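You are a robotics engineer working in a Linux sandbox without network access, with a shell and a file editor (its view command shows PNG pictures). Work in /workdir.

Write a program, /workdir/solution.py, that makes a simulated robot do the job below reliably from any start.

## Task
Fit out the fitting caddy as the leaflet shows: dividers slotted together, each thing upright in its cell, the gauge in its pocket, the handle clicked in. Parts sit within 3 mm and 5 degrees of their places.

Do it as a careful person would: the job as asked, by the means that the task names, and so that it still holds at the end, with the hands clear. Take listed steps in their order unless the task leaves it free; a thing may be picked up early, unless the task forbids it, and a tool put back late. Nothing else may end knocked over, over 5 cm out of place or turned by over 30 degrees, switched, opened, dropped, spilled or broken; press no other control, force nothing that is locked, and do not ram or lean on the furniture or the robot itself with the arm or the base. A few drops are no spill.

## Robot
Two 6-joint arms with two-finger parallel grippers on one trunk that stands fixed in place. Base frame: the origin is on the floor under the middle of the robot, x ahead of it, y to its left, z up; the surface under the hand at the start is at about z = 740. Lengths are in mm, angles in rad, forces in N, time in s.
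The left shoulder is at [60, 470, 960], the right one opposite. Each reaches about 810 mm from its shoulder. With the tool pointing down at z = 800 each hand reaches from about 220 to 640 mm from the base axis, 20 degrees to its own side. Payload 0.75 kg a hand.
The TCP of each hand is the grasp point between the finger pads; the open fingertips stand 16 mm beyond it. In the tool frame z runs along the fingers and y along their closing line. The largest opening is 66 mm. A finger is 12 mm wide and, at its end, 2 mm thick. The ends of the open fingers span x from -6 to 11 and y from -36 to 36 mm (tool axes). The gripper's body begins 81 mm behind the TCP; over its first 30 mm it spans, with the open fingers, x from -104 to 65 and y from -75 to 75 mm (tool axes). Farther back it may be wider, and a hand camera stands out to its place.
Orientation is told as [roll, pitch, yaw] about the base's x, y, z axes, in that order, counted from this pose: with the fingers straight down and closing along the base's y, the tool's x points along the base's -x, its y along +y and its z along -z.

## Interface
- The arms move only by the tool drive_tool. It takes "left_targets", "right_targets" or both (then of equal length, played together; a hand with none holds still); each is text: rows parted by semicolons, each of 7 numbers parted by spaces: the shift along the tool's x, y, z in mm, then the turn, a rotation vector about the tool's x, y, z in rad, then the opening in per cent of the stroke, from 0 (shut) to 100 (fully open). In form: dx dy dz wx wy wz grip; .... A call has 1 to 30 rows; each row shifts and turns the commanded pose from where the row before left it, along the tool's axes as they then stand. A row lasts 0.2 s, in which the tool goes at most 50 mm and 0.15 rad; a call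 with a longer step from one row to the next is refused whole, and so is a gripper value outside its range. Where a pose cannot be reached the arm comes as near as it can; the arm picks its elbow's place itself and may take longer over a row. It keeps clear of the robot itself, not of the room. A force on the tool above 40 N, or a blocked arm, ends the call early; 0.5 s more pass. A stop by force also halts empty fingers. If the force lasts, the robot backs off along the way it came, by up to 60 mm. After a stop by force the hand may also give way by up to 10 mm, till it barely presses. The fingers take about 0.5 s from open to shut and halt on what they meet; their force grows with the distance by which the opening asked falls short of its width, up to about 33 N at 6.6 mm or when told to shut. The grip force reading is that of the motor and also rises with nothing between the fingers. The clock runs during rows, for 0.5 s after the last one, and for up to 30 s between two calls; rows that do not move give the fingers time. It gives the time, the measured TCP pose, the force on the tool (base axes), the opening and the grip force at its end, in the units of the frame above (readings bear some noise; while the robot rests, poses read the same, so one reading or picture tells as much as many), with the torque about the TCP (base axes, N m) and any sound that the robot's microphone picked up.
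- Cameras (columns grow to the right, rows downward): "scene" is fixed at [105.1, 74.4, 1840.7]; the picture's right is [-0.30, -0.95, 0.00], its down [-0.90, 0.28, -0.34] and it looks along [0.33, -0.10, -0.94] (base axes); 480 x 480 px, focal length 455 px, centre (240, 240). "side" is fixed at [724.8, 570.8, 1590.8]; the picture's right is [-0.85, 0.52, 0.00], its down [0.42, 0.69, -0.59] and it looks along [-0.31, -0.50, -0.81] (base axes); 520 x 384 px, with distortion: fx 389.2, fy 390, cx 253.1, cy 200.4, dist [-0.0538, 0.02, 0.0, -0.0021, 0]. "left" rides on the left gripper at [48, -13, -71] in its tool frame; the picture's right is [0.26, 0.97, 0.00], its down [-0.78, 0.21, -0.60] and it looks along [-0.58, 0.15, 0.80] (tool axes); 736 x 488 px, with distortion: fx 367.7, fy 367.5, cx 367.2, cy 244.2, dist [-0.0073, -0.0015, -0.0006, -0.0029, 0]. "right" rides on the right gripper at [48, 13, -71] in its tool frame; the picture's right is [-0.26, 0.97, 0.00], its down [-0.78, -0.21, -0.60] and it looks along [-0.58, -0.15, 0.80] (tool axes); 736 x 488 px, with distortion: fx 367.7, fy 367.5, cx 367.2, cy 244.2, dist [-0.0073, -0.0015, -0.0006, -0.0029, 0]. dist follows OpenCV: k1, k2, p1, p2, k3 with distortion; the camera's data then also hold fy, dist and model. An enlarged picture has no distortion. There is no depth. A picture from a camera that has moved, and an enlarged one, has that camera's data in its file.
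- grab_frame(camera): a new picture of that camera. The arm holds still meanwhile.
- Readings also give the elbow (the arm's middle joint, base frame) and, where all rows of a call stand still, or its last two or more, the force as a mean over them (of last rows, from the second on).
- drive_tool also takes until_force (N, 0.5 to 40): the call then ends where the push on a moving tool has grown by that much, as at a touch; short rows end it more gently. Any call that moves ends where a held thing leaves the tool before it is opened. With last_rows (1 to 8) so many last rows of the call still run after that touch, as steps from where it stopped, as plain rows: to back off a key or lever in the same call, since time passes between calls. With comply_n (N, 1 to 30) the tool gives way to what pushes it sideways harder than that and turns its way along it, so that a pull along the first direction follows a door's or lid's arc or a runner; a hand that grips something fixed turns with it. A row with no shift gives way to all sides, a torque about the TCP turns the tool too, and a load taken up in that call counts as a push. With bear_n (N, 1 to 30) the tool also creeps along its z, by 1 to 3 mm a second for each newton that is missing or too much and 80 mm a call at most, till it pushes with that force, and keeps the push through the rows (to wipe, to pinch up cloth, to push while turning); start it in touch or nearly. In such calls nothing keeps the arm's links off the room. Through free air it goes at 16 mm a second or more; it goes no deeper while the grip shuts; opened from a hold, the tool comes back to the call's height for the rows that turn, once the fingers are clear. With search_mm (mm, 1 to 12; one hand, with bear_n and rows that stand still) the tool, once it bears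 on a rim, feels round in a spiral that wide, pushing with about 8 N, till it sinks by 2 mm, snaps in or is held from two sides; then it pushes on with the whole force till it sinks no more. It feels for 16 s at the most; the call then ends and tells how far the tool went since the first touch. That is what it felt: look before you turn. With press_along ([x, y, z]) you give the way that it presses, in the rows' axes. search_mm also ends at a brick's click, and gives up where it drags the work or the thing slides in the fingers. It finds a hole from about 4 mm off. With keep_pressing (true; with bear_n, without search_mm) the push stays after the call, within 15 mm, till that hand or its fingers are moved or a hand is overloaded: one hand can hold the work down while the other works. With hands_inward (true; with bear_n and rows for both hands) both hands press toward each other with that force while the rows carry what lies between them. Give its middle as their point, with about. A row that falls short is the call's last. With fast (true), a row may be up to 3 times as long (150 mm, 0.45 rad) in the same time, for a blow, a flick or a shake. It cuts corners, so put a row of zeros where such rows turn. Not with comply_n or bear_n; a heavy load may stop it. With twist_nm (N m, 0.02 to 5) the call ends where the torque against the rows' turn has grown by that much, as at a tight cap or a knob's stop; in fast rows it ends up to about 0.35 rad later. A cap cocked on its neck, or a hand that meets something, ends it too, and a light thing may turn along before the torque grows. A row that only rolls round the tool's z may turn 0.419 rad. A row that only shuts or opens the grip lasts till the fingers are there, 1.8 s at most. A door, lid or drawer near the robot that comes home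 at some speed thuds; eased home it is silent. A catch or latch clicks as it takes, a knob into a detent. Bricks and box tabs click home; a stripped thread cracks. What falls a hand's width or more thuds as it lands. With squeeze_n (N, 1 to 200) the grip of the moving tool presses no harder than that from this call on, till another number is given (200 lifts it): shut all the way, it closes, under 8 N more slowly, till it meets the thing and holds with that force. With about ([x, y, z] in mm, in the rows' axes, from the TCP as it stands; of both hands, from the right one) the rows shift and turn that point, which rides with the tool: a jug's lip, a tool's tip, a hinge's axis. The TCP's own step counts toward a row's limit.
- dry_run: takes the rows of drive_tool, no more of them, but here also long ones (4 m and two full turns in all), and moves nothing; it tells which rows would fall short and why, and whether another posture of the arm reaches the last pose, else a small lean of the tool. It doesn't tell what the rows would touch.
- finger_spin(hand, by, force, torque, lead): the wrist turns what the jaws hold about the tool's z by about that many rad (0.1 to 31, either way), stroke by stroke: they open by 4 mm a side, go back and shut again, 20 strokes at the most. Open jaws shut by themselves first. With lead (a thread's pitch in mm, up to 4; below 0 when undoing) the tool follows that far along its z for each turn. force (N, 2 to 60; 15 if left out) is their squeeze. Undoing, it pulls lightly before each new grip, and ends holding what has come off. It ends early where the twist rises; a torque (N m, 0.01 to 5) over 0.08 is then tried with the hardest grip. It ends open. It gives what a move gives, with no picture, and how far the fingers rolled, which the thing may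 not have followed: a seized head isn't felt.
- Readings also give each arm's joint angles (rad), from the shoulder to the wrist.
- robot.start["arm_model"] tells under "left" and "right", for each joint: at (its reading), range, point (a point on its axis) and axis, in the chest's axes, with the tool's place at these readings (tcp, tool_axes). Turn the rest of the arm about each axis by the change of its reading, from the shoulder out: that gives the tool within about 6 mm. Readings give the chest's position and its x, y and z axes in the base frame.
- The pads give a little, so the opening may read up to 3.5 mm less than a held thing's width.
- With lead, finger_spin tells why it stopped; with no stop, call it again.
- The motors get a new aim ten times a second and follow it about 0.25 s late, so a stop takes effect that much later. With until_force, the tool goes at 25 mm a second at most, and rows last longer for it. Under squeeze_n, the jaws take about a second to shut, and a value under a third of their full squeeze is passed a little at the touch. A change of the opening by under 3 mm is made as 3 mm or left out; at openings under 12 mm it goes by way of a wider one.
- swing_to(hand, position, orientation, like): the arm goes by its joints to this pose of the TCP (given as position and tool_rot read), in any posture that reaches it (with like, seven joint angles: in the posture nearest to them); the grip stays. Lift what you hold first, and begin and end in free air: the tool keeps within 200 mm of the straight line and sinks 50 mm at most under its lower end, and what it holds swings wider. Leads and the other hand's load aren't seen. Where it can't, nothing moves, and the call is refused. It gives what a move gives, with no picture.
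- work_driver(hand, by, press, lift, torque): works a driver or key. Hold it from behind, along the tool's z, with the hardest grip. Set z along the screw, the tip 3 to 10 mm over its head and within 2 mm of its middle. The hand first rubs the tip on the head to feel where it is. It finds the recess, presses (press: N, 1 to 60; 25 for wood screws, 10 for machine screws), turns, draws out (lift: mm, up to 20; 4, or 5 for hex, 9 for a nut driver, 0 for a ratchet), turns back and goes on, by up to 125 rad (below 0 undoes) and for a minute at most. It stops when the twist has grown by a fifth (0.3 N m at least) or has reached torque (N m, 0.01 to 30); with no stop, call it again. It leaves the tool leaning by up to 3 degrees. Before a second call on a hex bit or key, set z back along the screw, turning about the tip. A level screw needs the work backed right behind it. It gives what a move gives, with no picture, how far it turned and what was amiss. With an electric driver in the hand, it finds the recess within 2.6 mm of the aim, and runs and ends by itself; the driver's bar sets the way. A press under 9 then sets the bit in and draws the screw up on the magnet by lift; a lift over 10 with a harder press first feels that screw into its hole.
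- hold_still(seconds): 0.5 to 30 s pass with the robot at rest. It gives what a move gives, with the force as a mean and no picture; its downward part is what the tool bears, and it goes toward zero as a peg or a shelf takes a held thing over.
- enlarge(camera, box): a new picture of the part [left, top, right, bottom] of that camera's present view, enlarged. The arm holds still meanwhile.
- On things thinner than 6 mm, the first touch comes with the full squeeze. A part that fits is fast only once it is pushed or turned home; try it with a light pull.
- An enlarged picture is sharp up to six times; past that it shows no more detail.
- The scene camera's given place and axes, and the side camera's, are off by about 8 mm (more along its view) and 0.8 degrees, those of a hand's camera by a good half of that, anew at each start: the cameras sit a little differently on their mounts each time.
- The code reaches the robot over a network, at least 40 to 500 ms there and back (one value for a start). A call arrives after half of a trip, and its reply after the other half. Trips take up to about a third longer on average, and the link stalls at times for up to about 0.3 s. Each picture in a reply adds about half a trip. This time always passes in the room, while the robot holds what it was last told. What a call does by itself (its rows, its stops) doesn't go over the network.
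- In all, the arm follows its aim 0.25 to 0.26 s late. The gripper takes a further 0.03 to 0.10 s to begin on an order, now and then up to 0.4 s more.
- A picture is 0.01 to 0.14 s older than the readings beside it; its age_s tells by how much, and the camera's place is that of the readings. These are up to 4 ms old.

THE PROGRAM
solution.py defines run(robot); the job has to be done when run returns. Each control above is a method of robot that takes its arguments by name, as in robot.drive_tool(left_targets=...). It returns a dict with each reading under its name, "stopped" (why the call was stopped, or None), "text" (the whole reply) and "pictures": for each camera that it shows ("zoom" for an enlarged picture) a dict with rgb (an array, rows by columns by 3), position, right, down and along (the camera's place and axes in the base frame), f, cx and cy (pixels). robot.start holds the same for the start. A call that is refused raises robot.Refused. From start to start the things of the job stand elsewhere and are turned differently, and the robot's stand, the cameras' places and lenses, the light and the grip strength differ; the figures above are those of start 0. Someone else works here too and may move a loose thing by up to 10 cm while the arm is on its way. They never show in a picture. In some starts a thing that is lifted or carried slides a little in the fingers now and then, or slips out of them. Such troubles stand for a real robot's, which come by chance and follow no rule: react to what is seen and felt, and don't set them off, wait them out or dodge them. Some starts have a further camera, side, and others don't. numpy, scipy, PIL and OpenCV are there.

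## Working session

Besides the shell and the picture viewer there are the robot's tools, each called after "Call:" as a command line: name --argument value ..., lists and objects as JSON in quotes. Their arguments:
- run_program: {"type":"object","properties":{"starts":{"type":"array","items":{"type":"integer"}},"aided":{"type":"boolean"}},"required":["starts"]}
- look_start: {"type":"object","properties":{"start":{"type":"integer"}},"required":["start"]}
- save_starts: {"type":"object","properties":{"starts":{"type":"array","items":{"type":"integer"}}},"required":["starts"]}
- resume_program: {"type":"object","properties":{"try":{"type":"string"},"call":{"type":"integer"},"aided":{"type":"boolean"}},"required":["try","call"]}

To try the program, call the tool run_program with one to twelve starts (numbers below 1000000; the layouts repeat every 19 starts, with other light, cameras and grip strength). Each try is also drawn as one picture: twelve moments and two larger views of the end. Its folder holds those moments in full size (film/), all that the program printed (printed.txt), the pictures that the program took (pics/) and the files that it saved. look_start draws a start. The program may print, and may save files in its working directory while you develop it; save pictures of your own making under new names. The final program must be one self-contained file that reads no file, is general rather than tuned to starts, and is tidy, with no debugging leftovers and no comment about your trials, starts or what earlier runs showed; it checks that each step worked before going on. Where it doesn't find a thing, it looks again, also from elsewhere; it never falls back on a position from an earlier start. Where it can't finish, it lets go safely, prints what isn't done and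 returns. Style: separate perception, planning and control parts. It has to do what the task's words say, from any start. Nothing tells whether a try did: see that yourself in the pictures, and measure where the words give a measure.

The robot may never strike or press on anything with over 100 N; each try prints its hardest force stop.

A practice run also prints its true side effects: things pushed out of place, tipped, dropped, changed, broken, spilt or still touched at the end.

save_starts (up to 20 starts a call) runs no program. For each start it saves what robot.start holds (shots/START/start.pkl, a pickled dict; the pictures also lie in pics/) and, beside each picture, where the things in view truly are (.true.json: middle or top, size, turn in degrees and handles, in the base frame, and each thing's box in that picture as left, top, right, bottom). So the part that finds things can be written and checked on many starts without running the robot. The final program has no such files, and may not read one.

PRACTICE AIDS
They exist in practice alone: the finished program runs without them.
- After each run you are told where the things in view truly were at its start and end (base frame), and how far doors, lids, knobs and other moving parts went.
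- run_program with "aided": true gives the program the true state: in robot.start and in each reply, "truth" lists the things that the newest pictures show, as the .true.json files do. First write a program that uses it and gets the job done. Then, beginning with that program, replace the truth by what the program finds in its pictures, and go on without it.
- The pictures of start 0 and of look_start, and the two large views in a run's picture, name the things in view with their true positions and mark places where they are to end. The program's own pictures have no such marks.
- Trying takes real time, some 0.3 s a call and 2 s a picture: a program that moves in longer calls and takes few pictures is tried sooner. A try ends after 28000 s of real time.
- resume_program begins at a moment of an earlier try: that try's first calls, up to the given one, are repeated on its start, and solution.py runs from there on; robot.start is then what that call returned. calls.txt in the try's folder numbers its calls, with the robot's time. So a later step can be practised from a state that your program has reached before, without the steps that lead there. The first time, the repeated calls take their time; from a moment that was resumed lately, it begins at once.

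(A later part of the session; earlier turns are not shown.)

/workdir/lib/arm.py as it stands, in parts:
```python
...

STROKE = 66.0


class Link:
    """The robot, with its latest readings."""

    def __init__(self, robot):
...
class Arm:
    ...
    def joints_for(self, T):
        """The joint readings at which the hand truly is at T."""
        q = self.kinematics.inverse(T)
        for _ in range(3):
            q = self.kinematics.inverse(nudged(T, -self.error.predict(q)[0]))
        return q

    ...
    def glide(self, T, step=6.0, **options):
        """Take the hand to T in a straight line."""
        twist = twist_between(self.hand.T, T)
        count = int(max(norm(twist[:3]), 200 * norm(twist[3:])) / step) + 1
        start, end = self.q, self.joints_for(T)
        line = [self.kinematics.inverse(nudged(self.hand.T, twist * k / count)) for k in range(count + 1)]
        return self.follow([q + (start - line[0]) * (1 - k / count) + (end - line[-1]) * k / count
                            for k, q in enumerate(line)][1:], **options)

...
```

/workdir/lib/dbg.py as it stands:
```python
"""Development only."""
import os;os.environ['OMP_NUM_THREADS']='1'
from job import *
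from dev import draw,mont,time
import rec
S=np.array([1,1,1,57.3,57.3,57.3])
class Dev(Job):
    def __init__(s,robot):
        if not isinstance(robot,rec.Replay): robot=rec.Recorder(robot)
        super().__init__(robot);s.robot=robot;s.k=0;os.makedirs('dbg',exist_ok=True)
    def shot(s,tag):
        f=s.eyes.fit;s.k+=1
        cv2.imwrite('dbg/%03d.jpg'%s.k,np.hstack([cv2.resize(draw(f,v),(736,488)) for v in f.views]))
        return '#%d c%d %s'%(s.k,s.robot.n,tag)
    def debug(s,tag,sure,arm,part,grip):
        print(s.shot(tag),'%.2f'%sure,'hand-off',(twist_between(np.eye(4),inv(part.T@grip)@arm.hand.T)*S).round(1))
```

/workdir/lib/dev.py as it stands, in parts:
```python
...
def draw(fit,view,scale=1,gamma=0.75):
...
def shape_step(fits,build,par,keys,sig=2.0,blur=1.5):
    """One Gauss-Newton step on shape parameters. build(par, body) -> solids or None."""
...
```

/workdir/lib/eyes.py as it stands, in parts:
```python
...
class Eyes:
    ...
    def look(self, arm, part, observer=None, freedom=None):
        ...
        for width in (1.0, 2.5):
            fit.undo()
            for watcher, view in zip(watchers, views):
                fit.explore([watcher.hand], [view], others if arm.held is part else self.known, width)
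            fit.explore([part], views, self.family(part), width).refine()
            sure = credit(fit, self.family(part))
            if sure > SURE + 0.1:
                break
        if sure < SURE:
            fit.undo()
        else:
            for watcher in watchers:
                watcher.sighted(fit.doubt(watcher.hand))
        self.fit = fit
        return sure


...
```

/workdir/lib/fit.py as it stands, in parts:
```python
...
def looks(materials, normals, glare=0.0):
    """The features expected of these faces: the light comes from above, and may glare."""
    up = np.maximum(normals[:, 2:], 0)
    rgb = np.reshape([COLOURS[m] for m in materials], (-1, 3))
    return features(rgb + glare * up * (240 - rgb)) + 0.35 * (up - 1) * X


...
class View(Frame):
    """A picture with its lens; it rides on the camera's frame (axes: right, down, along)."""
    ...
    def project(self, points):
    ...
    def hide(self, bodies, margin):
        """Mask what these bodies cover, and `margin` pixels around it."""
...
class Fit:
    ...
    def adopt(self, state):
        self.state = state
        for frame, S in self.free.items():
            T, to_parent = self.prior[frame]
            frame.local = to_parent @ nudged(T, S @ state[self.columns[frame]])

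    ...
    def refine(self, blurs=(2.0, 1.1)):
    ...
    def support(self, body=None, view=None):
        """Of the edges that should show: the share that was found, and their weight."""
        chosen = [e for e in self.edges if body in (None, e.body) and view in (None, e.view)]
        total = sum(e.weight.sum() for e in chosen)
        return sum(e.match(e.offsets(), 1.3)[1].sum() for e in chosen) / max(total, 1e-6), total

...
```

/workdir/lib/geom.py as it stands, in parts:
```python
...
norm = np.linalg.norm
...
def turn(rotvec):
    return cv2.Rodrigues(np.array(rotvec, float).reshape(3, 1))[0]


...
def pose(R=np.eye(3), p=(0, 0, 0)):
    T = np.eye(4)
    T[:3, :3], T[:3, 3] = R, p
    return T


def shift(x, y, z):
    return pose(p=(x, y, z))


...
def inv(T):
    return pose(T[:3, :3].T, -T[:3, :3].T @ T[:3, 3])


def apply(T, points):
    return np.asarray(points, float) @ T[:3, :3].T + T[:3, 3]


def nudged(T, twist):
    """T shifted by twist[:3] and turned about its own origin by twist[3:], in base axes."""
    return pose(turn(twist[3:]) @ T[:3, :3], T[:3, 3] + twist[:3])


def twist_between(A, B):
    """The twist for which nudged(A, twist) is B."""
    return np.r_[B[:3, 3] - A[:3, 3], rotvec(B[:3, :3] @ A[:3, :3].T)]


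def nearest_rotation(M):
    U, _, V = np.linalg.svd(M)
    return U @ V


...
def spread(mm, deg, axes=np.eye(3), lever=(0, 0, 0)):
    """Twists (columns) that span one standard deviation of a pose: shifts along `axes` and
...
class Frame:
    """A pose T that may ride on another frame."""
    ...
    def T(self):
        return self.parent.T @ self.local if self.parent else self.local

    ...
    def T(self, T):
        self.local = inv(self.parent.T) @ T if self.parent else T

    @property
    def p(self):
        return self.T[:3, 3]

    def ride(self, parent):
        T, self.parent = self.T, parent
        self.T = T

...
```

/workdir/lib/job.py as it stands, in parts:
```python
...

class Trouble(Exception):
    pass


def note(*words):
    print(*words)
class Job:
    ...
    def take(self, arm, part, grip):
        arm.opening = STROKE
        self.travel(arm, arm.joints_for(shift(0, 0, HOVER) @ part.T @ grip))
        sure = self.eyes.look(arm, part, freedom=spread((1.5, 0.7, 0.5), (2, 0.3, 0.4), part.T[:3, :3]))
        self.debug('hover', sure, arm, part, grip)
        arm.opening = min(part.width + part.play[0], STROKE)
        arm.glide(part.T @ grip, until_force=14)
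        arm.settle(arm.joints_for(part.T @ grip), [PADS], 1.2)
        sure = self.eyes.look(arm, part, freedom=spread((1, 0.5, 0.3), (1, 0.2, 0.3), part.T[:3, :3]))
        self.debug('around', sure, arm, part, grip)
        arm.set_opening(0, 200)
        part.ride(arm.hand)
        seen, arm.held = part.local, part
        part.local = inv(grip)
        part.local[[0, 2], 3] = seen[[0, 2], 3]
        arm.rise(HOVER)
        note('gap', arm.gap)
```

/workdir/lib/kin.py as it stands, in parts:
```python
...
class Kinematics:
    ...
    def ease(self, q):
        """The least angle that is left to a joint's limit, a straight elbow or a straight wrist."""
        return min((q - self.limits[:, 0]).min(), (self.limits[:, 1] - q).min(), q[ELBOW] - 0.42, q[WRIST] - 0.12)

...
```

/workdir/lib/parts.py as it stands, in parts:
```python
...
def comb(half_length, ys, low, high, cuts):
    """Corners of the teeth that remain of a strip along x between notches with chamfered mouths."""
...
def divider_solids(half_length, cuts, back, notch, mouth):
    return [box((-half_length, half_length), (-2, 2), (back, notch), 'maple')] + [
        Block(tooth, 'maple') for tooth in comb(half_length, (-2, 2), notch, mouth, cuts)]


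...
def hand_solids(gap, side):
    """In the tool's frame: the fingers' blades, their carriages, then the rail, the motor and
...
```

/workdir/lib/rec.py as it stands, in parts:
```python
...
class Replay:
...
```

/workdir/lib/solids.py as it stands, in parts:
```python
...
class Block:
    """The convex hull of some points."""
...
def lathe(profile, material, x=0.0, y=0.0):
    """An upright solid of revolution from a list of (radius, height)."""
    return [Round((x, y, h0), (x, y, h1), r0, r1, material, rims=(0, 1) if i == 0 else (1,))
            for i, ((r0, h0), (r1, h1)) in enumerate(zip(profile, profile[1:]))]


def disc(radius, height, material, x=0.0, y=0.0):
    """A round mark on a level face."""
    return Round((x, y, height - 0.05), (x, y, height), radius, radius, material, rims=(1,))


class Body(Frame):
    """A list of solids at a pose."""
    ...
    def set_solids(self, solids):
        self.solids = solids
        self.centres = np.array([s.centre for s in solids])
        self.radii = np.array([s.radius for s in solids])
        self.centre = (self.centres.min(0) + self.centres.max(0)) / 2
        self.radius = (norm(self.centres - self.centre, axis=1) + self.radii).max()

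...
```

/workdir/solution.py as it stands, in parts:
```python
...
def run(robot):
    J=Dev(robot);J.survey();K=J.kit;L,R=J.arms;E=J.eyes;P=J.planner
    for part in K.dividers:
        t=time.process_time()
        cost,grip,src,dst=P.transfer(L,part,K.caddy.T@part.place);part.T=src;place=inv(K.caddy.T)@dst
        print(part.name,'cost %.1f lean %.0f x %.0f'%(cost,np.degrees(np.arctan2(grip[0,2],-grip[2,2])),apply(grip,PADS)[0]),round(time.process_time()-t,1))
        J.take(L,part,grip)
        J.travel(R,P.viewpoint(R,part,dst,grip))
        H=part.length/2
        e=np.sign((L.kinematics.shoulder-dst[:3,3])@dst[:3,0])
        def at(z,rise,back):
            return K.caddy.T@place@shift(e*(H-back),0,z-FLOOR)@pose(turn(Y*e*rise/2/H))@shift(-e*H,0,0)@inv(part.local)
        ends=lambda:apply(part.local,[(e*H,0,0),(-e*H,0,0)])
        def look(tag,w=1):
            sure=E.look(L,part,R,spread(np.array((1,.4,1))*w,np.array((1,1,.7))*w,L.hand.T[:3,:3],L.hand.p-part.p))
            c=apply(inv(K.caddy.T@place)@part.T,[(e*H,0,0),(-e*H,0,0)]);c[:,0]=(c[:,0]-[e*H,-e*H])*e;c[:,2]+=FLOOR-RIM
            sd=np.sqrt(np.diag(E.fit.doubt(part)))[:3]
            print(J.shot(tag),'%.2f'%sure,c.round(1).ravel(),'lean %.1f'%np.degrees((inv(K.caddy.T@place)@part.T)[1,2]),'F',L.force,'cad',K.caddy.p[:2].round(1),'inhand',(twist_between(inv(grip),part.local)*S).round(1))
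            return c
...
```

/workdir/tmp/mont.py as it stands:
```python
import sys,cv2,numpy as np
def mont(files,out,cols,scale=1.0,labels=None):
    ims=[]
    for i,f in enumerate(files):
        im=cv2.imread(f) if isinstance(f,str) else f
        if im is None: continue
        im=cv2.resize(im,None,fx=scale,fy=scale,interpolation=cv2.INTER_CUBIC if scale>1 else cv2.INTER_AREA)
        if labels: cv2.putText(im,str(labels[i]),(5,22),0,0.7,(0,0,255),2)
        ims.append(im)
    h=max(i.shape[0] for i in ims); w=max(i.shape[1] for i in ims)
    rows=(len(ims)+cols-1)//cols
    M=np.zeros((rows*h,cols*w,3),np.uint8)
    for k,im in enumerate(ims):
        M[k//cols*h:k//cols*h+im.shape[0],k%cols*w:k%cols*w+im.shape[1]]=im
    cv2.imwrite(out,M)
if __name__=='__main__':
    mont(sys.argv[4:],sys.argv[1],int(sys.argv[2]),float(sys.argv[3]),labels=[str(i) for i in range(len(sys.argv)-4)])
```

```bash
cd /workdir
python - <<'E'
s=open('lib/geom.py').read()
s=s.replace('''        self.local = inv(self.parent.T) @ T if self.parent else T
''','''        self.set_local(inv(self.parent.T) @ T if self.parent else T)

    def set_local(self, T):
        self.local = pose(nearest_rotation(T[:3, :3]), T[:3, 3])
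''')
open('lib/geom.py','w').write(s)
s=open('lib/fit.py').read()
s=s.replace("frame.local = to_parent @ nudged(T, S @ state[self.columns[frame]])","frame.set_local(to_parent @ nudged(T, S @ state[self.columns[frame]]))")
open('lib/fit.py','w').write(s)
s=open('lib/arm.py').read()
s=s.replace('''STROKE = 66.0
''','''STROKE = 66.0


class Trouble(Exception):
    """A step did not go as planned."""
''')
s=s.replace('''        count = int(max(norm(twist[:3]), 200 * norm(twist[3:])) / step) + 1
        start, end = self.q, self.joints_for(T)
''','''        length = max(norm(twist[:3]), 200 * norm(twist[3:]))
        start, end, count = self.q, self.joints_for(T), int(length / step) + 1
        if length > 160 or self.kinematics.ease(end) < -0.15:
            raise Trouble(f'the {self.name} hand cannot go straight there')
''')
open('lib/arm.py','w').write(s)
s=open('lib/job.py').read()
s=s.replace('''class Trouble(Exception):
    pass


''','')
s=s.replace('''        arm.opening = min(part.width + part.play[0], STROKE)
        arm.glide(part.T @ grip, until_force=14)
''','''        if sure < SURE:
            raise Trouble('lost')
        arm.opening = min(part.width + part.play[0], STROKE)
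        if not arm.glide(part.T @ grip, until_force=14):
            raise Trouble('touched')
''')
open('lib/job.py','w').write(s)
s=open('solution.py').read()
s=s.replace("            return c\n","            assert sure>.2\n            return c\n").replace("'F',L.force,'cad',K.caddy.p[:2].round(1),'inhand',(twist_between(inv(grip),part.local)*S).round(1))","'cad',K.caddy.p[:2].round(1),'sl',(twist_between(inv(grip),part.local)*S)[[0,2,4]].round(1))")
s=s.replace("round(time.process_time()-t,1))\n        J.take","round(time.process_time()-t,1))\n        J.take")+"    print('\\n'*1200)\n"
open('solution.py','w').write(s)
E
```

```text
(no output)
```

Call:
run_program --starts '[22,19,25]'

```text
start 22: the program ran to its end; ended at 320 s after 206 calls; force stops 0; side effects: none; picture: runs/017_start22/film.png
truly, at the start (base frame, mm): fitting caddy middle [447.0, 79.0, 758.0], turned -81.0 degrees; long divider middle [485.0, 361.0, 760.0], turned -81.0 degrees; long divider middle [609.0, 381.0, 760.0], turned -81.0 degrees; short divider middle [443.0, 354.0, 760.0], turned -81.0 degrees; short divider middle [526.0, 367.0, 760.0], turned -81.0 degrees; short divider middle [568.0, 374.0, 760.0], turned -81.0 degrees; hem gauge middle [402.0, 347.0, 762.0], turned -81.0 degrees; thread reel middle [574.0, -387.0, 767.0], turned -103.0 degrees; thread reel middle [606.0, -149.0, 767.0], turned -94.0 degrees; thread reel middle [373.0, -390.0, 767.0], turned 123.0 degrees; thread reel middle [310.0, -135.0, 767.0], turned -103.0 degrees; thread reel middle [592.0, -250.0, 767.0], turned 156.0 degrees; thread reel middle [313.0, -200.0, 767.0], turned 118.0 degrees; needle case middle [523.0, -240.0, 768.0], turned -152.0 degrees;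 button pot middle [404.0, -465.0, 764.0], turned 86.0 degrees; pincushion middle [398.0, -150.0, 765.0], turned -2.0 degrees
truly, at the end (base frame, mm): fitting caddy middle [447.0, 78.0, 758.0], turned -81.0 degrees; long divider middle [427.0, 75.0, 760.0], turned -81.0 degrees; long divider middle [478.0, 83.0, 760.0], turned -81.0 degrees; short divider middle [445.0, 130.0, 760.0], turned 9.0 degrees; short divider middle [453.0, 79.0, 760.0], turned 9.0 degrees; short divider middle [460.0, 28.0, 760.0], turned 9.0 degrees; hem gauge middle [401.0, 347.0, 762.0], turned -80.0 degrees; thread reel middle [574.0, -387.0, 767.0], turned -103.0 degrees; thread reel middle [606.0, -149.0, 767.0], turned -94.0 degrees; thread reel middle [373.0, -390.0, 767.0], turned 123.0 degrees; thread reel middle [310.0, -135.0, 767.0], turned -103.0 degrees; thread reel middle [592.0, -250.0, 767.0], turned 156.0 degrees; thread reel middle [313.0, -200.0, 767.0], turned 118.0 degrees; needle case middle [523.0, -240.0, 768.0], turned -152.0 degrees; button pot middle [404.0, -465.0, 764.0], turned 86.0 degrees; pincushion middle [398.0, -150.0, 765.0], turned -2.0 degrees
0.2  -0.3]
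#38 c158 around 0.76 hand-off [-0.3 -0.5  0.7  0.4  0.1 -0.5]
gap 3.1
#39 c165 hover 0.59 [-3.4 -1.4 23.7 -3.1 -1.4 33.7] lean 0.3 cad [452.5  78.9] sl [ 0.5 -0.9 -0.1]
#40 c173 near 1.3 0.57 [-2.4  0.4  4.4 -2.1  0.9 13.6] lean 0.0 cad [452.6  78.9] sl [ 0.4 -0.9 -0.1]
#41 c176 first 0.55 [-1.2  0.2 -6.3 -1.   0.3  1.7] lean -0.1 cad [452.5  78.8] sl [ 0.4 -0.8 -0.1]
#42 c179 pushed 0.55 [-0.6  0.4 -4.6 -0.3  1.   4.5] lean 0.2 cad [452.5  78.9] sl [ 0.5 -1.  -0.1]
#43 c182 second 0.54 [-1.7 -0.9 -6.8 -1.6 -0.  -0.4] lean -0.3 cad [452.5  78.9] sl [ 0.3 -0.9 -0.7]
#44 c189 near 0.5 0.57 [-1.4  0.6  5.2 -1.2 -0.2 14.2] lean -0.1 cad [452.5  78.8] sl [ 0.3 -0.9 -0.9]
#45 c192 first 0.56 [-0.7  0.4 -5.1 -0.5  0.8  3.4] lean -0.1 cad [452.6  78.9] sl [ 0.2 -0.5 -1.1]
#46 c195 pushed 0.56 [-0.4 -0.4 -4.6 -0.2 -0.3  3.9] lean 0.0 cad [452.6  78.9] sl [ 0.2 -0.7 -0.9]
#47 c198 second 0.54 [-0.  -0.8 -7.3  0.  -0.4 -4. ] lean -0.4 cad [452.6  78.9] sl [ 0.3 -0.8 -0.9]
   STOP 199 stopped in row 6 (left hand): the force on the tool changed by as much as was asked; the commanded pose now li
#48 c201 down 0.45 [  0.2  -0.3 -22.9   0.2  -0.  -22.9] lean -0.8 cad [452.6  78.9] sl [ 0.2 -1.  -0.8]
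#49 c206 left 0.3679710095751371 [ 0.7 -0.3  6.5 -0.5  0.8  0.2] 13.767899929000002

start 19: the program ran to its end; ended at 342 s after 233 calls; force stops 0; side effects: none; picture: runs/017_start19/film.png
truly, at the start (base frame, mm): fitting caddy middle [378.0, -10.0, 758.0], turned -90.0 degrees; long divider middle [398.0, 337.0, 760.0], turned -93.0 degrees; long divider middle [523.0, 330.0, 760.0], turned -93.0 degrees; short divider middle [356.0, 340.0, 760.0], turned -93.0 degrees; short divider middle [440.0, 335.0, 760.0], turned -93.0 degrees; short divider middle [482.0, 332.0, 760.0], turned -93.0 degrees; hem gauge middle [314.0, 342.0, 762.0], turned -93.0 degrees; thread reel middle [357.0, -408.0, 767.0], turned -155.0 degrees; thread reel middle [566.0, -157.0, 767.0], turned -180.0 degrees; thread reel middle [590.0, -393.0, 767.0], turned -130.0 degrees; thread reel middle [293.0, -206.0, 767.0], turned -24.0 degrees; thread reel middle [597.0, -239.0, 767.0], turned -169.0 degrees; thread reel middle [587.0, -326.0, 767.0], turned -128.0 degrees; needle case middle [431.0, -409.0, 768.0], turned -86.0 degrees; button pot middle [450.0, -325.0, 764.0], turned -141.0 degrees; pincushion middle [344.0, -333.0, 765.0], turned 90.0 degrees
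truly, at the end (base frame, mm): fitting caddy middle [380.0, -12.0, 758.0], turned -90.0 degrees; long divider middle [359.0, -12.0, 760.0], turned -90.0 degrees; long divider middle [411.0, -12.0, 760.0], turned -90.0 degrees; short divider middle [385.0, 40.0, 760.0], turned 0.0 degrees; short divider middle [386.0, -12.0, 760.0], turned 0.0 degrees; short divider middle [385.0, -64.0, 760.0], turned 0.0 degrees; hem gauge middle [310.0, 343.0, 762.0], turned -93.0 degrees; thread reel middle [357.0, -408.0, 767.0], turned -155.0 degrees; thread reel middle [566.0, -157.0, 767.0], turned -180.0 degrees; thread reel middle [590.0, -393.0, 767.0], turned -130.0 degrees; thread reel middle [293.0, -206.0, 767.0], turned -24.0 degrees; thread reel middle [597.0, -239.0, 767.0], turned -169.0 degrees; thread reel middle [587.0, -326.0, 767.0], turned -128.0 degrees; needle case middle [431.0, -409.0, 768.0], turned -86.0 degrees; button pot middle [450.0, -325.0, 764.0], turned -141.0 degrees; pincushion middle [344.0, -333.0, 765.0], turned 90.0 degrees
.4 -5.7  0.8 -0.9  4. ] lean -0.0 cad [386.2 -11.9] sl [-0.  -1.6 -0.4]
#47 c196 second 0.44 [-1.9 -1.  -6.8 -1.7 -1.2  0.3] lean -0.0 cad [386.1 -11.9] sl [-0.5 -2.5 -1.2]
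#48 c204 near 0.8 0.49 [-1.9 -0.4  3.4 -1.6 -0.9 13.1] lean -0.0 cad [386.  -11.8] sl [-0.3 -2.5 -1.4]
#49 c207 first 0.45 [-0.7  0.2 -6.7 -0.4  0.2  2.8] lean -0.1 cad [386.1 -11.8] sl [-0.5 -2.5 -1.5]
#50 c210 pushed 0.43 [ 0.1  0.1 -7.   0.3  0.3  2.1] lean -0.0 cad [386.  -11.8] sl [-0.6 -2.6 -1.6]
#51 c213 second 0.42 [-1.1 -1.  -8.3 -0.8 -0.5  0. ] lean -0.3 cad [386.1 -11.9] sl [-1.3 -3.6 -2.8]
#52 c216 near 0.7 0.49 [-1.3  0.5  2.6 -1.   0.  11.7] lean -0.2 cad [386.  -11.9] sl [-1.2 -3.8 -3. ]
#53 c219 first 0.43 [-2.3  0.  -6.8 -2.  -0.2  2.9] lean 0.0 cad [385.8 -11.9] sl [-1.4 -3.9 -3.3]
#54 c222 pushed 0.43 [ 0.5 -0.1 -6.1  0.8  0.8  3.5] lean 0.4 cad [386.  -11.8] sl [-1.4 -3.9 -3.3]
#55 c225 second 0.39 [ -0.6  -0.9 -10.   -0.5  -0.9  -5. ] lean 0.0 cad [385.9 -11.8] sl [-1.5 -4.1 -3.4]
   STOP 226 stopped in row 6 (left hand): the force on the tool changed by as much as was asked; the commanded pose now li
#56 c228 down 0.27 [ -1.1  -1.4 -27.7  -1.1  -1.3 -25.8] lean -0.2 cad [385.9 -11.8] sl [-1.5 -4.1 -3.4]
#57 c233 left 0.42619287208007306 [ 0.1  2.1  0.4 -0.1 -0.   0.1] 18.719788704000003

start 25: the program ran to its end; ended at 318 s after 194 calls; force stops 0; side effects: none; picture: runs/017_start25/film.png
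truly, at the start (base frame, mm): fitting caddy middle [435.0, 82.0, 758.0], turned 90.0 degrees; long divider middle [501.0, 386.0, 760.0], turned -111.0 degrees; long divider middle [618.0, 340.0, 760.0], turned -111.0 degrees; short divider middle [462.0, 401.0, 760.0], turned -111.0 degrees; short divider middle [540.0, 371.0, 760.0], turned -111.0 degrees; short divider middle [579.0, 355.0, 760.0], turned -111.0 degrees; hem gauge middle [423.0, 416.0, 762.0], turned -111.0 degrees; thread reel middle [475.0, -342.0, 767.0], turned 22.0 degrees; thread reel middle [555.0, -387.0, 767.0], turned -30.0 degrees; thread reel middle [353.0, -170.0, 767.0], turned -40.0 degrees; thread reel middle [397.0, -103.0, 767.0], turned -117.0 degrees; thread reel middle [335.0, -399.0, 767.0], turned -91.0 degrees; thread reel middle [597.0, -224.0, 767.0], turned 85.0 degrees; needle case middle [504.0, -181.0, 768.0], turned 166.0 degrees; button pot middle [395.0, -234.0, 764.0], turned -98.0 degrees; pincushion middle [393.0, -364.0, 765.0], turned -95.0 degrees
truly, at the end (base frame, mm): fitting caddy middle [435.0, 83.0, 758.0], turned 90.0 degrees; long divider middle [456.0, 83.0, 760.0], turned 90.0 degrees; long divider middle [404.0, 83.0, 760.0], turned -90.0 degrees; short divider middle [430.0, 31.0, 760.0], turned -180.0 degrees; short divider middle [430.0, 82.0, 760.0], turned -180.0 degrees; short divider middle [429.0, 135.0, 760.0], turned -180.0 degrees; hem gauge middle [412.0, 420.0, 762.0], turned -111.0 degrees; thread reel middle [475.0, -342.0, 767.0], turned 22.0 degrees; thread reel middle [555.0, -387.0, 767.0], turned -30.0 degrees; thread reel middle [353.0, -170.0, 767.0], turned -40.0 degrees; thread reel middle [397.0, -103.0, 767.0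], turned -117.0 degrees; thread reel middle [335.0, -399.0, 767.0], turned -91.0 degrees; thread reel middle [597.0, -224.0, 767.0], turned 85.0 degrees; needle case middle [504.0, -181.0, 768.0], turned 166.0 degrees; button pot middle [395.0, -234.0, 764.0], turned -98.0 degrees; pincushion middle [393.0, -364.0, 765.0], turned -95.0 degrees
  6.8] lean 0.1 cad [431.7  81.4] sl [ 0.2  0.6 -0. ]
#37 c152 pushed 0.46 [ 0.5 -0.4 -4.4  0.8  0.9  4.9] lean -0.1 cad [431.6  81.4] sl [0.2 0.4 0. ]
#38 c155 second 0.43 [ 0.5  0.3 -9.3  0.6  0.3 -4.6] lean 0.1 cad [431.6  81.4] sl [ 0.3  0.3 -0. ]
#39 c158 down 0.32 [  0.   -0.2 -30.1   0.   -0.4 -29.5] lean 0.1 cad [431.7  81.3] sl [ 0.2  0.2 -0.2]
#40 c163 left 0.43993776129139106 [-0.4 -0.2 -0.  -0.2  0.4 -0.1] 7.577264890999999
short divider 3 cost 0.8 lean 0 x 0 0.1
#41 c165 hover 0.67 hand-off [ -0.3  -1.8 -46.1  -0.1  -0.2  -0.1]
#42 c167 around 0.63 hand-off [0.3 1.3 2.1 0.1 0.2 0.4]
gap 3.1
#43 c172 hover 0.45 [-2.9 -1.3 22.1 -2.5 -1.8 32.6] lean 0.4 cad [431.6  81.4] sl [-0.4 -2.6 -0.6]
#44 c177 near 0.5 0.41 [-0.7  0.4  4.3 -0.5 -0.  12.4] lean 0.1 cad [431.9  81.2] sl [-0.4 -2.4 -0.5]
#45 c180 first 0.40 [-0.4  0.9 -5.3 -0.3  1.2  1.9] lean -0.3 cad [431.8  81.3] sl [-0.2 -2.4 -0.3]
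#46 c183 pushed 0.40 [ 0.5  0.8 -5.   0.8  2.1  4. ] lean 0.1 cad [431.9  81.4] sl [-0.3 -2.5 -0.3]
#47 c186 second 0.40 [ 0.6  0.7 -9.6  0.6  0.6 -4.9] lean 0.0 cad [431.7  81.3] sl [-0.3 -2.6 -0.3]
#48 c189 down 0.32 [  0.7  -0.2 -29.9   0.7  -0.1 -29.8] lean 0.2 cad [431.8  81.3] sl [-0.3 -2.9 -0.3]
#49 c194 left 0.3948102683887838 [ 0.1  0.7  0.5  0.1  0.2 -0. ] 9.497227035999998
```

```bash
cd /workdir; cat > tmp/sd.py <<'E'
import sys,cv2,numpy as np
d=sys.argv[1];ims=[cv2.imread('%s/dbg/%03d.jpg'%(d,k)) for k in eval(sys.argv[2])];w=max(i.shape[1] for i in ims)
ims=[np.pad(i,[[0,0],[0,w-i.shape[1]],[0,0]]) for i in ims]
s=float(sys.argv[3]) if len(sys.argv)>3 else 1
c=int(sys.argv[4]) if len(sys.argv)>4 else 1
ims+=[0*ims[0]]*(-len(ims)%c)
cv2.imwrite('tmp/a.png',cv2.resize(np.vstack([np.hstack(ims[i:i+c]) for i in range(0,len(ims),c)]),None,fx=s,fy=s,interpolation=cv2.INTER_AREA))
E
python tmp/sd.py runs/017_start19 "[2,6,56]" 1; grep -h "cost\|hover.*hand\|around" runs/017_start25/printed.txt runs/017_start19/printed.txt
```

```text
long divider 1 cost 1.2 lean 0 x -15 0.2
#1 c17 hover 0.49 hand-off [ -2.6   0.4 -45.4   0.5   0.6  -0.8]
#2 c21 around 0.58 hand-off [ 0.7  0.4 -0.7  0.2 -0.1  0.5]
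long divider 2 cost 1.9 lean 0 x 15 0.3
#14 c66 hover 0.66 hand-off [  2.6   0.3 -42.6   0.7  -0.    0.1]
#15 c68 around 0.61 hand-off [-0.1 -1.4  0.1 -0.2  0.  -0.1]
short divider 1 cost 1.5 lean 12 x 0 0.1
#23 c97 hover 0.61 hand-off [ -9.5   1.2 -43.5  -0.5   0.    0.3]
#24 c100 around 0.36 hand-off [ 0.1  0.8  0.2 -0.1 -0.3 -0.5]
short divider 2 cost 0.8 lean 0 x 0 0.1
#32 c133 hover 0.66 hand-off [ -0.8  -5.6 -53.3   0.6   0.1   0. ]
#33 c136 around 0.57 hand-off [-0.  -0.3 -0.3  0.3 -0.  -0.2]
short divider 3 cost 0.8 lean 0 x 0 0.1
#41 c165 hover 0.67 hand-off [ -0.3  -1.8 -46.1  -0.1  -0.2  -0.1]
#42 c167 around 0.63 hand-off [0.3 1.3 2.1 0.1 0.2 0.4]
long divider 1 cost 1.1 lean 0 x -15 0.1
#1 c17 hover 0.57 hand-off [ -1.5   0.5 -45.4  -0.7  -0.    2.1]
#2 c20 around 0.63 hand-off [-0.3 -0.7  0.   1.  -0.3  0.1]
long divider 2 cost 1.6 lean 12 x -15 0.2
#10 c50 hover 0.73 hand-off [-13.7   7.5 -50.5   2.1  -0.3  -0.2]
#11 c52 around 0.58 hand-off [ 0.7 -0.5 -0.  -1.   0.1  0. ]
short divider 1 cost 0.8 lean 0 x 0 0.1
#19 c83 hover 0.65 hand-off [ -0.7   0.9 -45.3  -0.5   0.2   0.3]
#20 c85 around 0.58 hand-off [ 0.4 -0.   1.   0.3  0.   0.2]
short divider 2 cost 1.5 lean 12 x 0 0.1
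#28 c117 hover 0.58 hand-off [ -8.6   0.7 -43.7  -0.3   0.1   0. ]
#29 c119 around 0.67 hand-off [ 0.7  0.5  0.4  0.6 -0.2 -0.2]
short divider 3 cost 3.9 lean 21 x -48 0.1
#41 c170 hover 0.61 hand-off [-15.5   2.1 -42.8  -0.1  -0.2   0.2]
#42 c174 around 0.75 hand-off [-0.4  0.4  0.8  0.5  0.1 -0.5]
```

View /workdir/tmp/a.png

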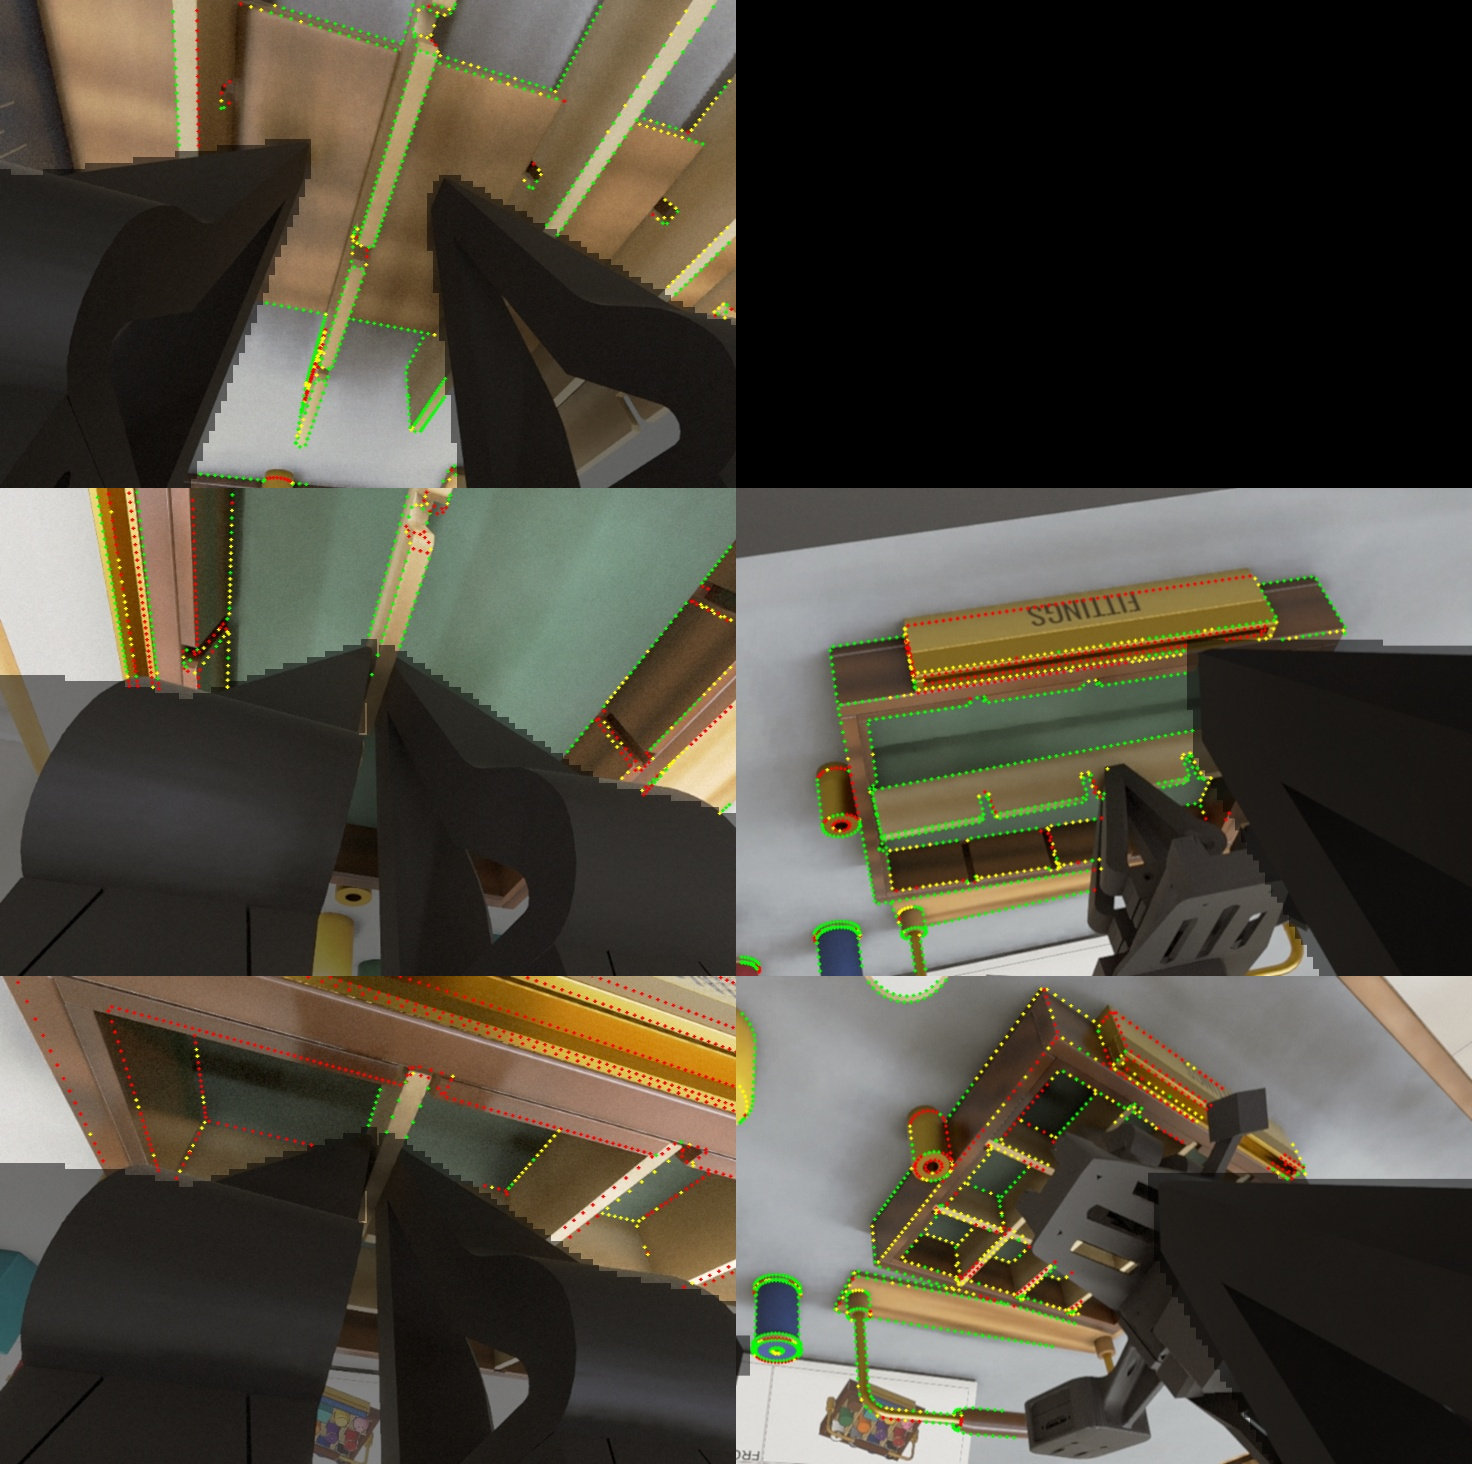

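```bash
cd /workdir; cp solution.py tmp/exp_div.py; cat > tmp/collect.py <<'E'
"""replay runs; store light snapshots of every look"""
import sys,os,pickle,io,contextlib;sys.path[:0]=['/workdir/lib','/workdir/tmp']
from dbg import *
import importlib
mod=importlib.import_module(sys.argv[1])
for d in sys.argv[2:]:
    out=[]
    def shot(s,tag):
        f=s.eyes.fit;s.k+=1
        out.append(dict(k=s.k,tag=tag,parts={b.name:(b.T,b.parent.name if b.parent else None) for b in s.eyes.known},
          hands={a.name:(a.hand.T,a.gap,a.camera.local,a.q) for a in s.arms},
          views=[dict(arm=v.parent.parent.name.split()[0],png=cv2.imencode('.png',v.rgb)[1],f=v.focal[0],fy=v.focal[1],cx=v.middle[0]+.5,cy=v.middle[1]+.5,dist=v.dist) for v in f.views]))
        return ''
    Dev.shot=shot
    with contextlib.redirect_stdout(io.StringIO()):
        try: mod.run(rec.Replay(d+'/rec.pkl'))
        except rec.End as e: print(e,file=sys.stderr)
    pickle.dump(out,open(d+'/looks.pkl','wb'));print(d,len(out))
E
cat > tmp/snap.py <<'E'
import sys,os,pickle;sys.path[:0]=['/workdir/lib','/workdir/tmp']
from dbg import *
from dev import shape_step
def looks_of(d): return pickle.load(open(d+'/looks.pkl','rb'))
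def rebuild(s):
    K=Kit();H={};C={};by={b.name:b for b in K.parts}
    for n,(T,gap,cam,q) in s['hands'].items():
        H[n]=by[n+' hand']=Body(n+' hand',hand_solids(round(2*gap)/2,1 if n=='left' else -1),T);C[n]=Frame(T@cam,H[n])
    for b in K.parts: b.parent=None;b.T=s['parts'][b.name][0] if b.name in s['parts'] else shift(0,0,-999)
    for n,(T,p) in s['parts'].items():
        if p: by[n].ride(by[p])
    V=[]
    for v in s['views']:
        V.append(View({**v,'rgb':cv2.imdecode(v['png'],1)},C[v['arm']]));V[-1].hide([H[v['arm']]],.015*v['f'])
    return K,H,V
E
cd tmp; (OMP_NUM_THREADS=1 python collect.py exp_div ../runs/017_start22 ../runs/017_start25 & OMP_NUM_THREADS=1 python collect.py exp_div ../runs/017_start19; wait); cd ..; python - <<'E'
import sys;sys.path.insert(0,'tmp')
from snap import *
ims=[]
for d,k in(('runs/017_start19',5),('runs/017_start22',4),('runs/017_start25',4)):
    K,H,V=rebuild(looks_of(d)[k]);v=V[1]
    for P in((75,-94,20),(124,0,20),(-124,0,20),(-75,-94,20)):
        u=v.project(apply(K.caddy.T,P)).astype(int)
        if (u>20).all() and (u<v.size-20).all():
            im=cv2.getRectSubPix(v.rgb[...,::-1].copy(),(110,110),(float(u[0]),float(u[1])));im=(255*(im/255.)**.6).astype(np.uint8);ims.append(cv2.resize(im,None,fx=3.4,fy=3.4,interpolation=cv2.INTER_CUBIC)[::-1,::-1])
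mont(ims[:8],'tmp/a.png',4,1,range(len(ims[:8])))
E
```

```text
../runs/017_start19 57
../runs/017_start22 49
../runs/017_start25 49
```

View /workdir/tmp/a.png

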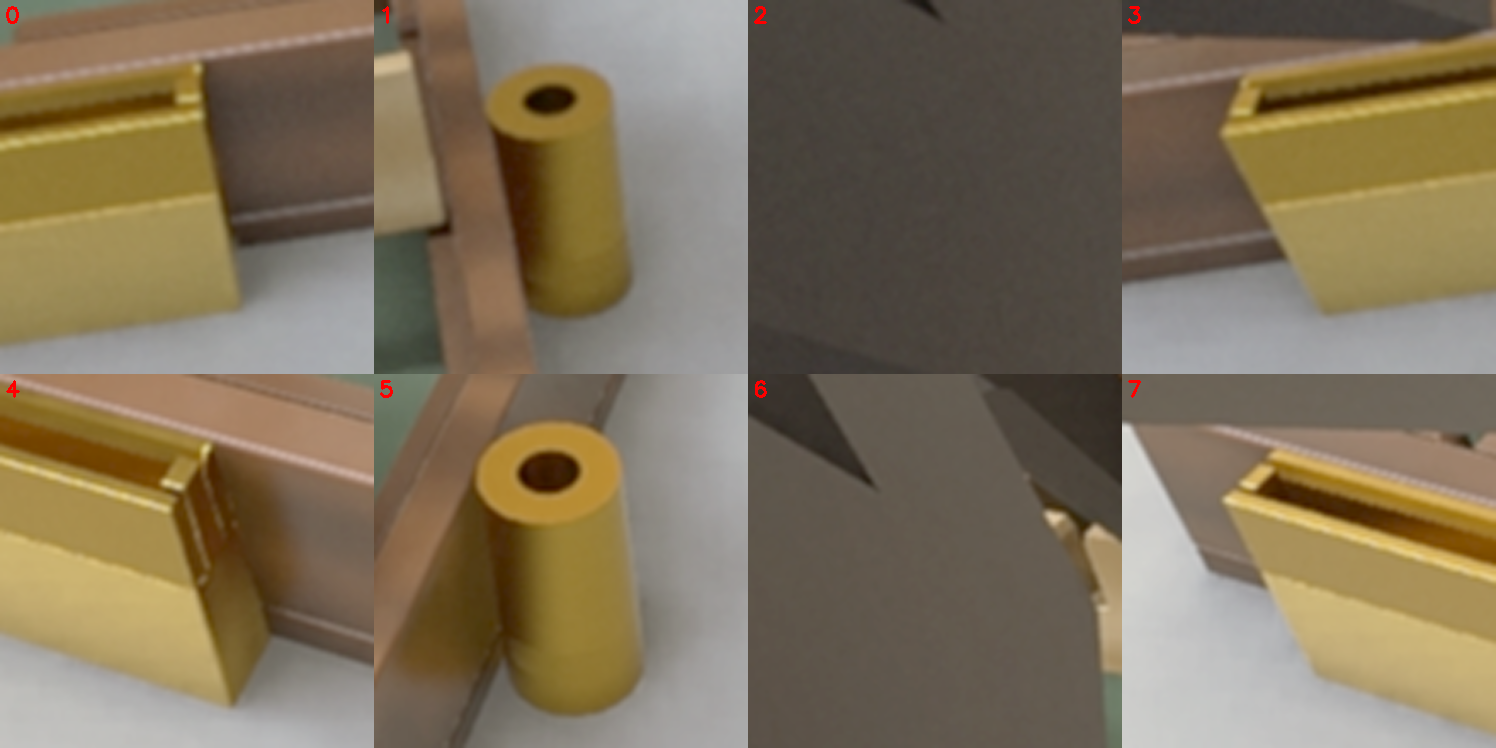

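```bash
cd /workdir; cat > tmp/t_cad.py <<'E'
import sys;sys.path.insert(0,'tmp')
from snap import *
par=dict(pz0=1,t1=33,t2=35.5,t3=33,yo=98,y1=95.4,y2=90.8,xo=79,xi=75.8,sr=10,st=35,sb=1,hr=4.3,sx=124,cx=102,cy=76,rim=36,fl=6,oy=88,ll=105.5,sl=79.5,dh=28,seam=20)
def build(p,b):
    if b.name.startswith('long'): return divider_solids(p['ll'],SHORT_SLOTS,0,13.7,p['dh'])
    if b.name.startswith('short'): return divider_solids(p['sl'],LONG_SLOTS,p['dh'],14.3,0)
    if b.name!='caddy': return None
    o=p['oy'];R=p['rim'];F=p['fl']
    so=[box((-106,106),(-80,80),(0,F),'felt',drawn=False)]
    for s in(-1,1):
        so+=[box((-114,114),(s*80,s*o),(0,R),'walnut'),box((s*106,s*114),(-80,80),(0,R),'walnut'),
          box((s*p['xi'],s*p['xo']),(-p['y1'],-p['y2']),(p['seam'],p['t3']),'brass'),*lathe([(p['sr'],p['sb']),(p['sr'],p['st'])],'brass',s*p['sx']),disc(p['hr'],p['st']+.02,'hole',s*p['sx'])]
        so+=[Block(t,'walnut') for t in comb(106,(s*p['cy'],s*80),F,R,SHORT_SLOTS)]+[Block(t[:,[1,0,2]],'walnut') for t in comb(p['cy'],(s*p['cx'],s*106),F,R,LONG_SLOTS)]
    x=(-p['xo'],p['xo'])
    return so+[box(x,(-p['yo'],-o),(p['pz0'],p['seam']),'brass'),box(x,(-p['yo'],-p['y1']),(p['seam'],p['t1']),'brass'),box(x,(-p['y2'],-o),(p['seam'],p['t2']),'brass')]
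fits=[]
for d in('runs/017_start19','runs/017_start22','runs/017_start25'):
  for s in looks_of(d):
    if len(s['views'])==2 and s['tag'].split()[0] in('hover','left','first') and s['k']<36:
        K,H,V=rebuild(s);T=[K.caddy]+[b for b in K.dividers if b.parent is not K.rack]
        free={H['left']:spread(2,.7),H['right']:spread(3,.7)}
        for b in T[1:]: free[b]=spread(.6,.4)
        for b in T: b.set_solids(build(par,b))
        f=Fit(V,T,K.parts+list(H.values()),free).refine((3,2));fits.append(f)
print(len(fits),np.mean([f.support()[0] for f in fits]))
keys=[k for k in par if k!='seam']
for blur in(3,2,1.5,1.2):
    print(shape_step(fits,build,par,keys,1.5,blur));print(np.mean([f.support()[0] for f in fits]))
for f in fits: f.refine()
ims=[draw(f,f.views[i],2)[:600,200:1300] for f,i in((fits[0],1),(fits[1],0),(fits[14],1),(fits[-1],1))]
mont(ims,'tmp/a.png',2,.75,range(4))
E
time OMP_NUM_THREADS=1 python tmp/t_cad.py
```

```text
33 0.5606831695560117
pz0=-0.19(0.25) t1=33.87(0.19) t2=34.94(0.20) t3=33.60(0.82) yo=97.91(0.13) y1=95.40(0.25) y2=91.42(0.24) xo=79.06(0.18) xi=75.96(0.94) sr=9.80(0.09) st=35.60(0.19) sb=-0.01(0.32) hr=3.81(0.26) sx=124.16(0.12) cx=102.17(0.10) cy=76.02(0.09) rim=35.46(0.12) fl=6.15(0.15) oy=88.02(0.09) ll=105.65(0.25) sl=79.69(0.43) dh=27.90(0.10)
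0.5556126593647404
pz0=-0.42(0.16) t1=34.26(0.13) t2=34.85(0.14) t3=34.59(0.68) yo=97.80(0.09) y1=95.19(0.20) y2=91.72(0.18) xo=79.09(0.12) xi=76.03(0.80) sr=9.74(0.06) st=35.67(0.13) sb=-0.22(0.22) hr=3.86(0.19) sx=124.17(0.08) cx=102.16(0.07) cy=76.03(0.07) rim=35.31(0.09) fl=6.11(0.11) oy=88.00(0.07) ll=105.64(0.17) sl=79.64(0.31) dh=27.90(0.07)
0.5897808159944224
pz0=-0.48(0.13) t1=34.33(0.10) t2=34.82(0.11) t3=35.30(0.45) yo=97.78(0.07) y1=94.91(0.18) y2=91.90(0.14) xo=79.11(0.10) xi=75.92(0.70) sr=9.73(0.04) st=35.64(0.10) sb=-0.28(0.17) hr=3.91(0.15) sx=124.16(0.06) cx=102.16(0.05) cy=76.02(0.06) rim=35.23(0.07) fl=6.06(0.09) oy=87.98(0.06) ll=105.63(0.14) sl=79.59(0.25) dh=27.91(0.06)
0.5938213452844615
pz0=-0.37(0.10) t1=34.40(0.08) t2=34.80(0.09) t3=35.34(0.27) yo=97.88(0.06) y1=94.88(0.14) y2=92.02(0.11) xo=79.10(0.08) xi=75.81(0.54) sr=9.72(0.04) st=35.62(0.09) sb=-0.32(0.14) hr=3.97(0.12) sx=124.15(0.05) cx=102.16(0.04) cy=75.99(0.05) rim=35.18(0.06) fl=6.04(0.07) oy=87.96(0.05) ll=105.62(0.11) sl=79.51(0.20) dh=27.92(0.05)
0.5974778684157855
real	0m44.051s
user	0m41.431s
sys	0m0.773s
```

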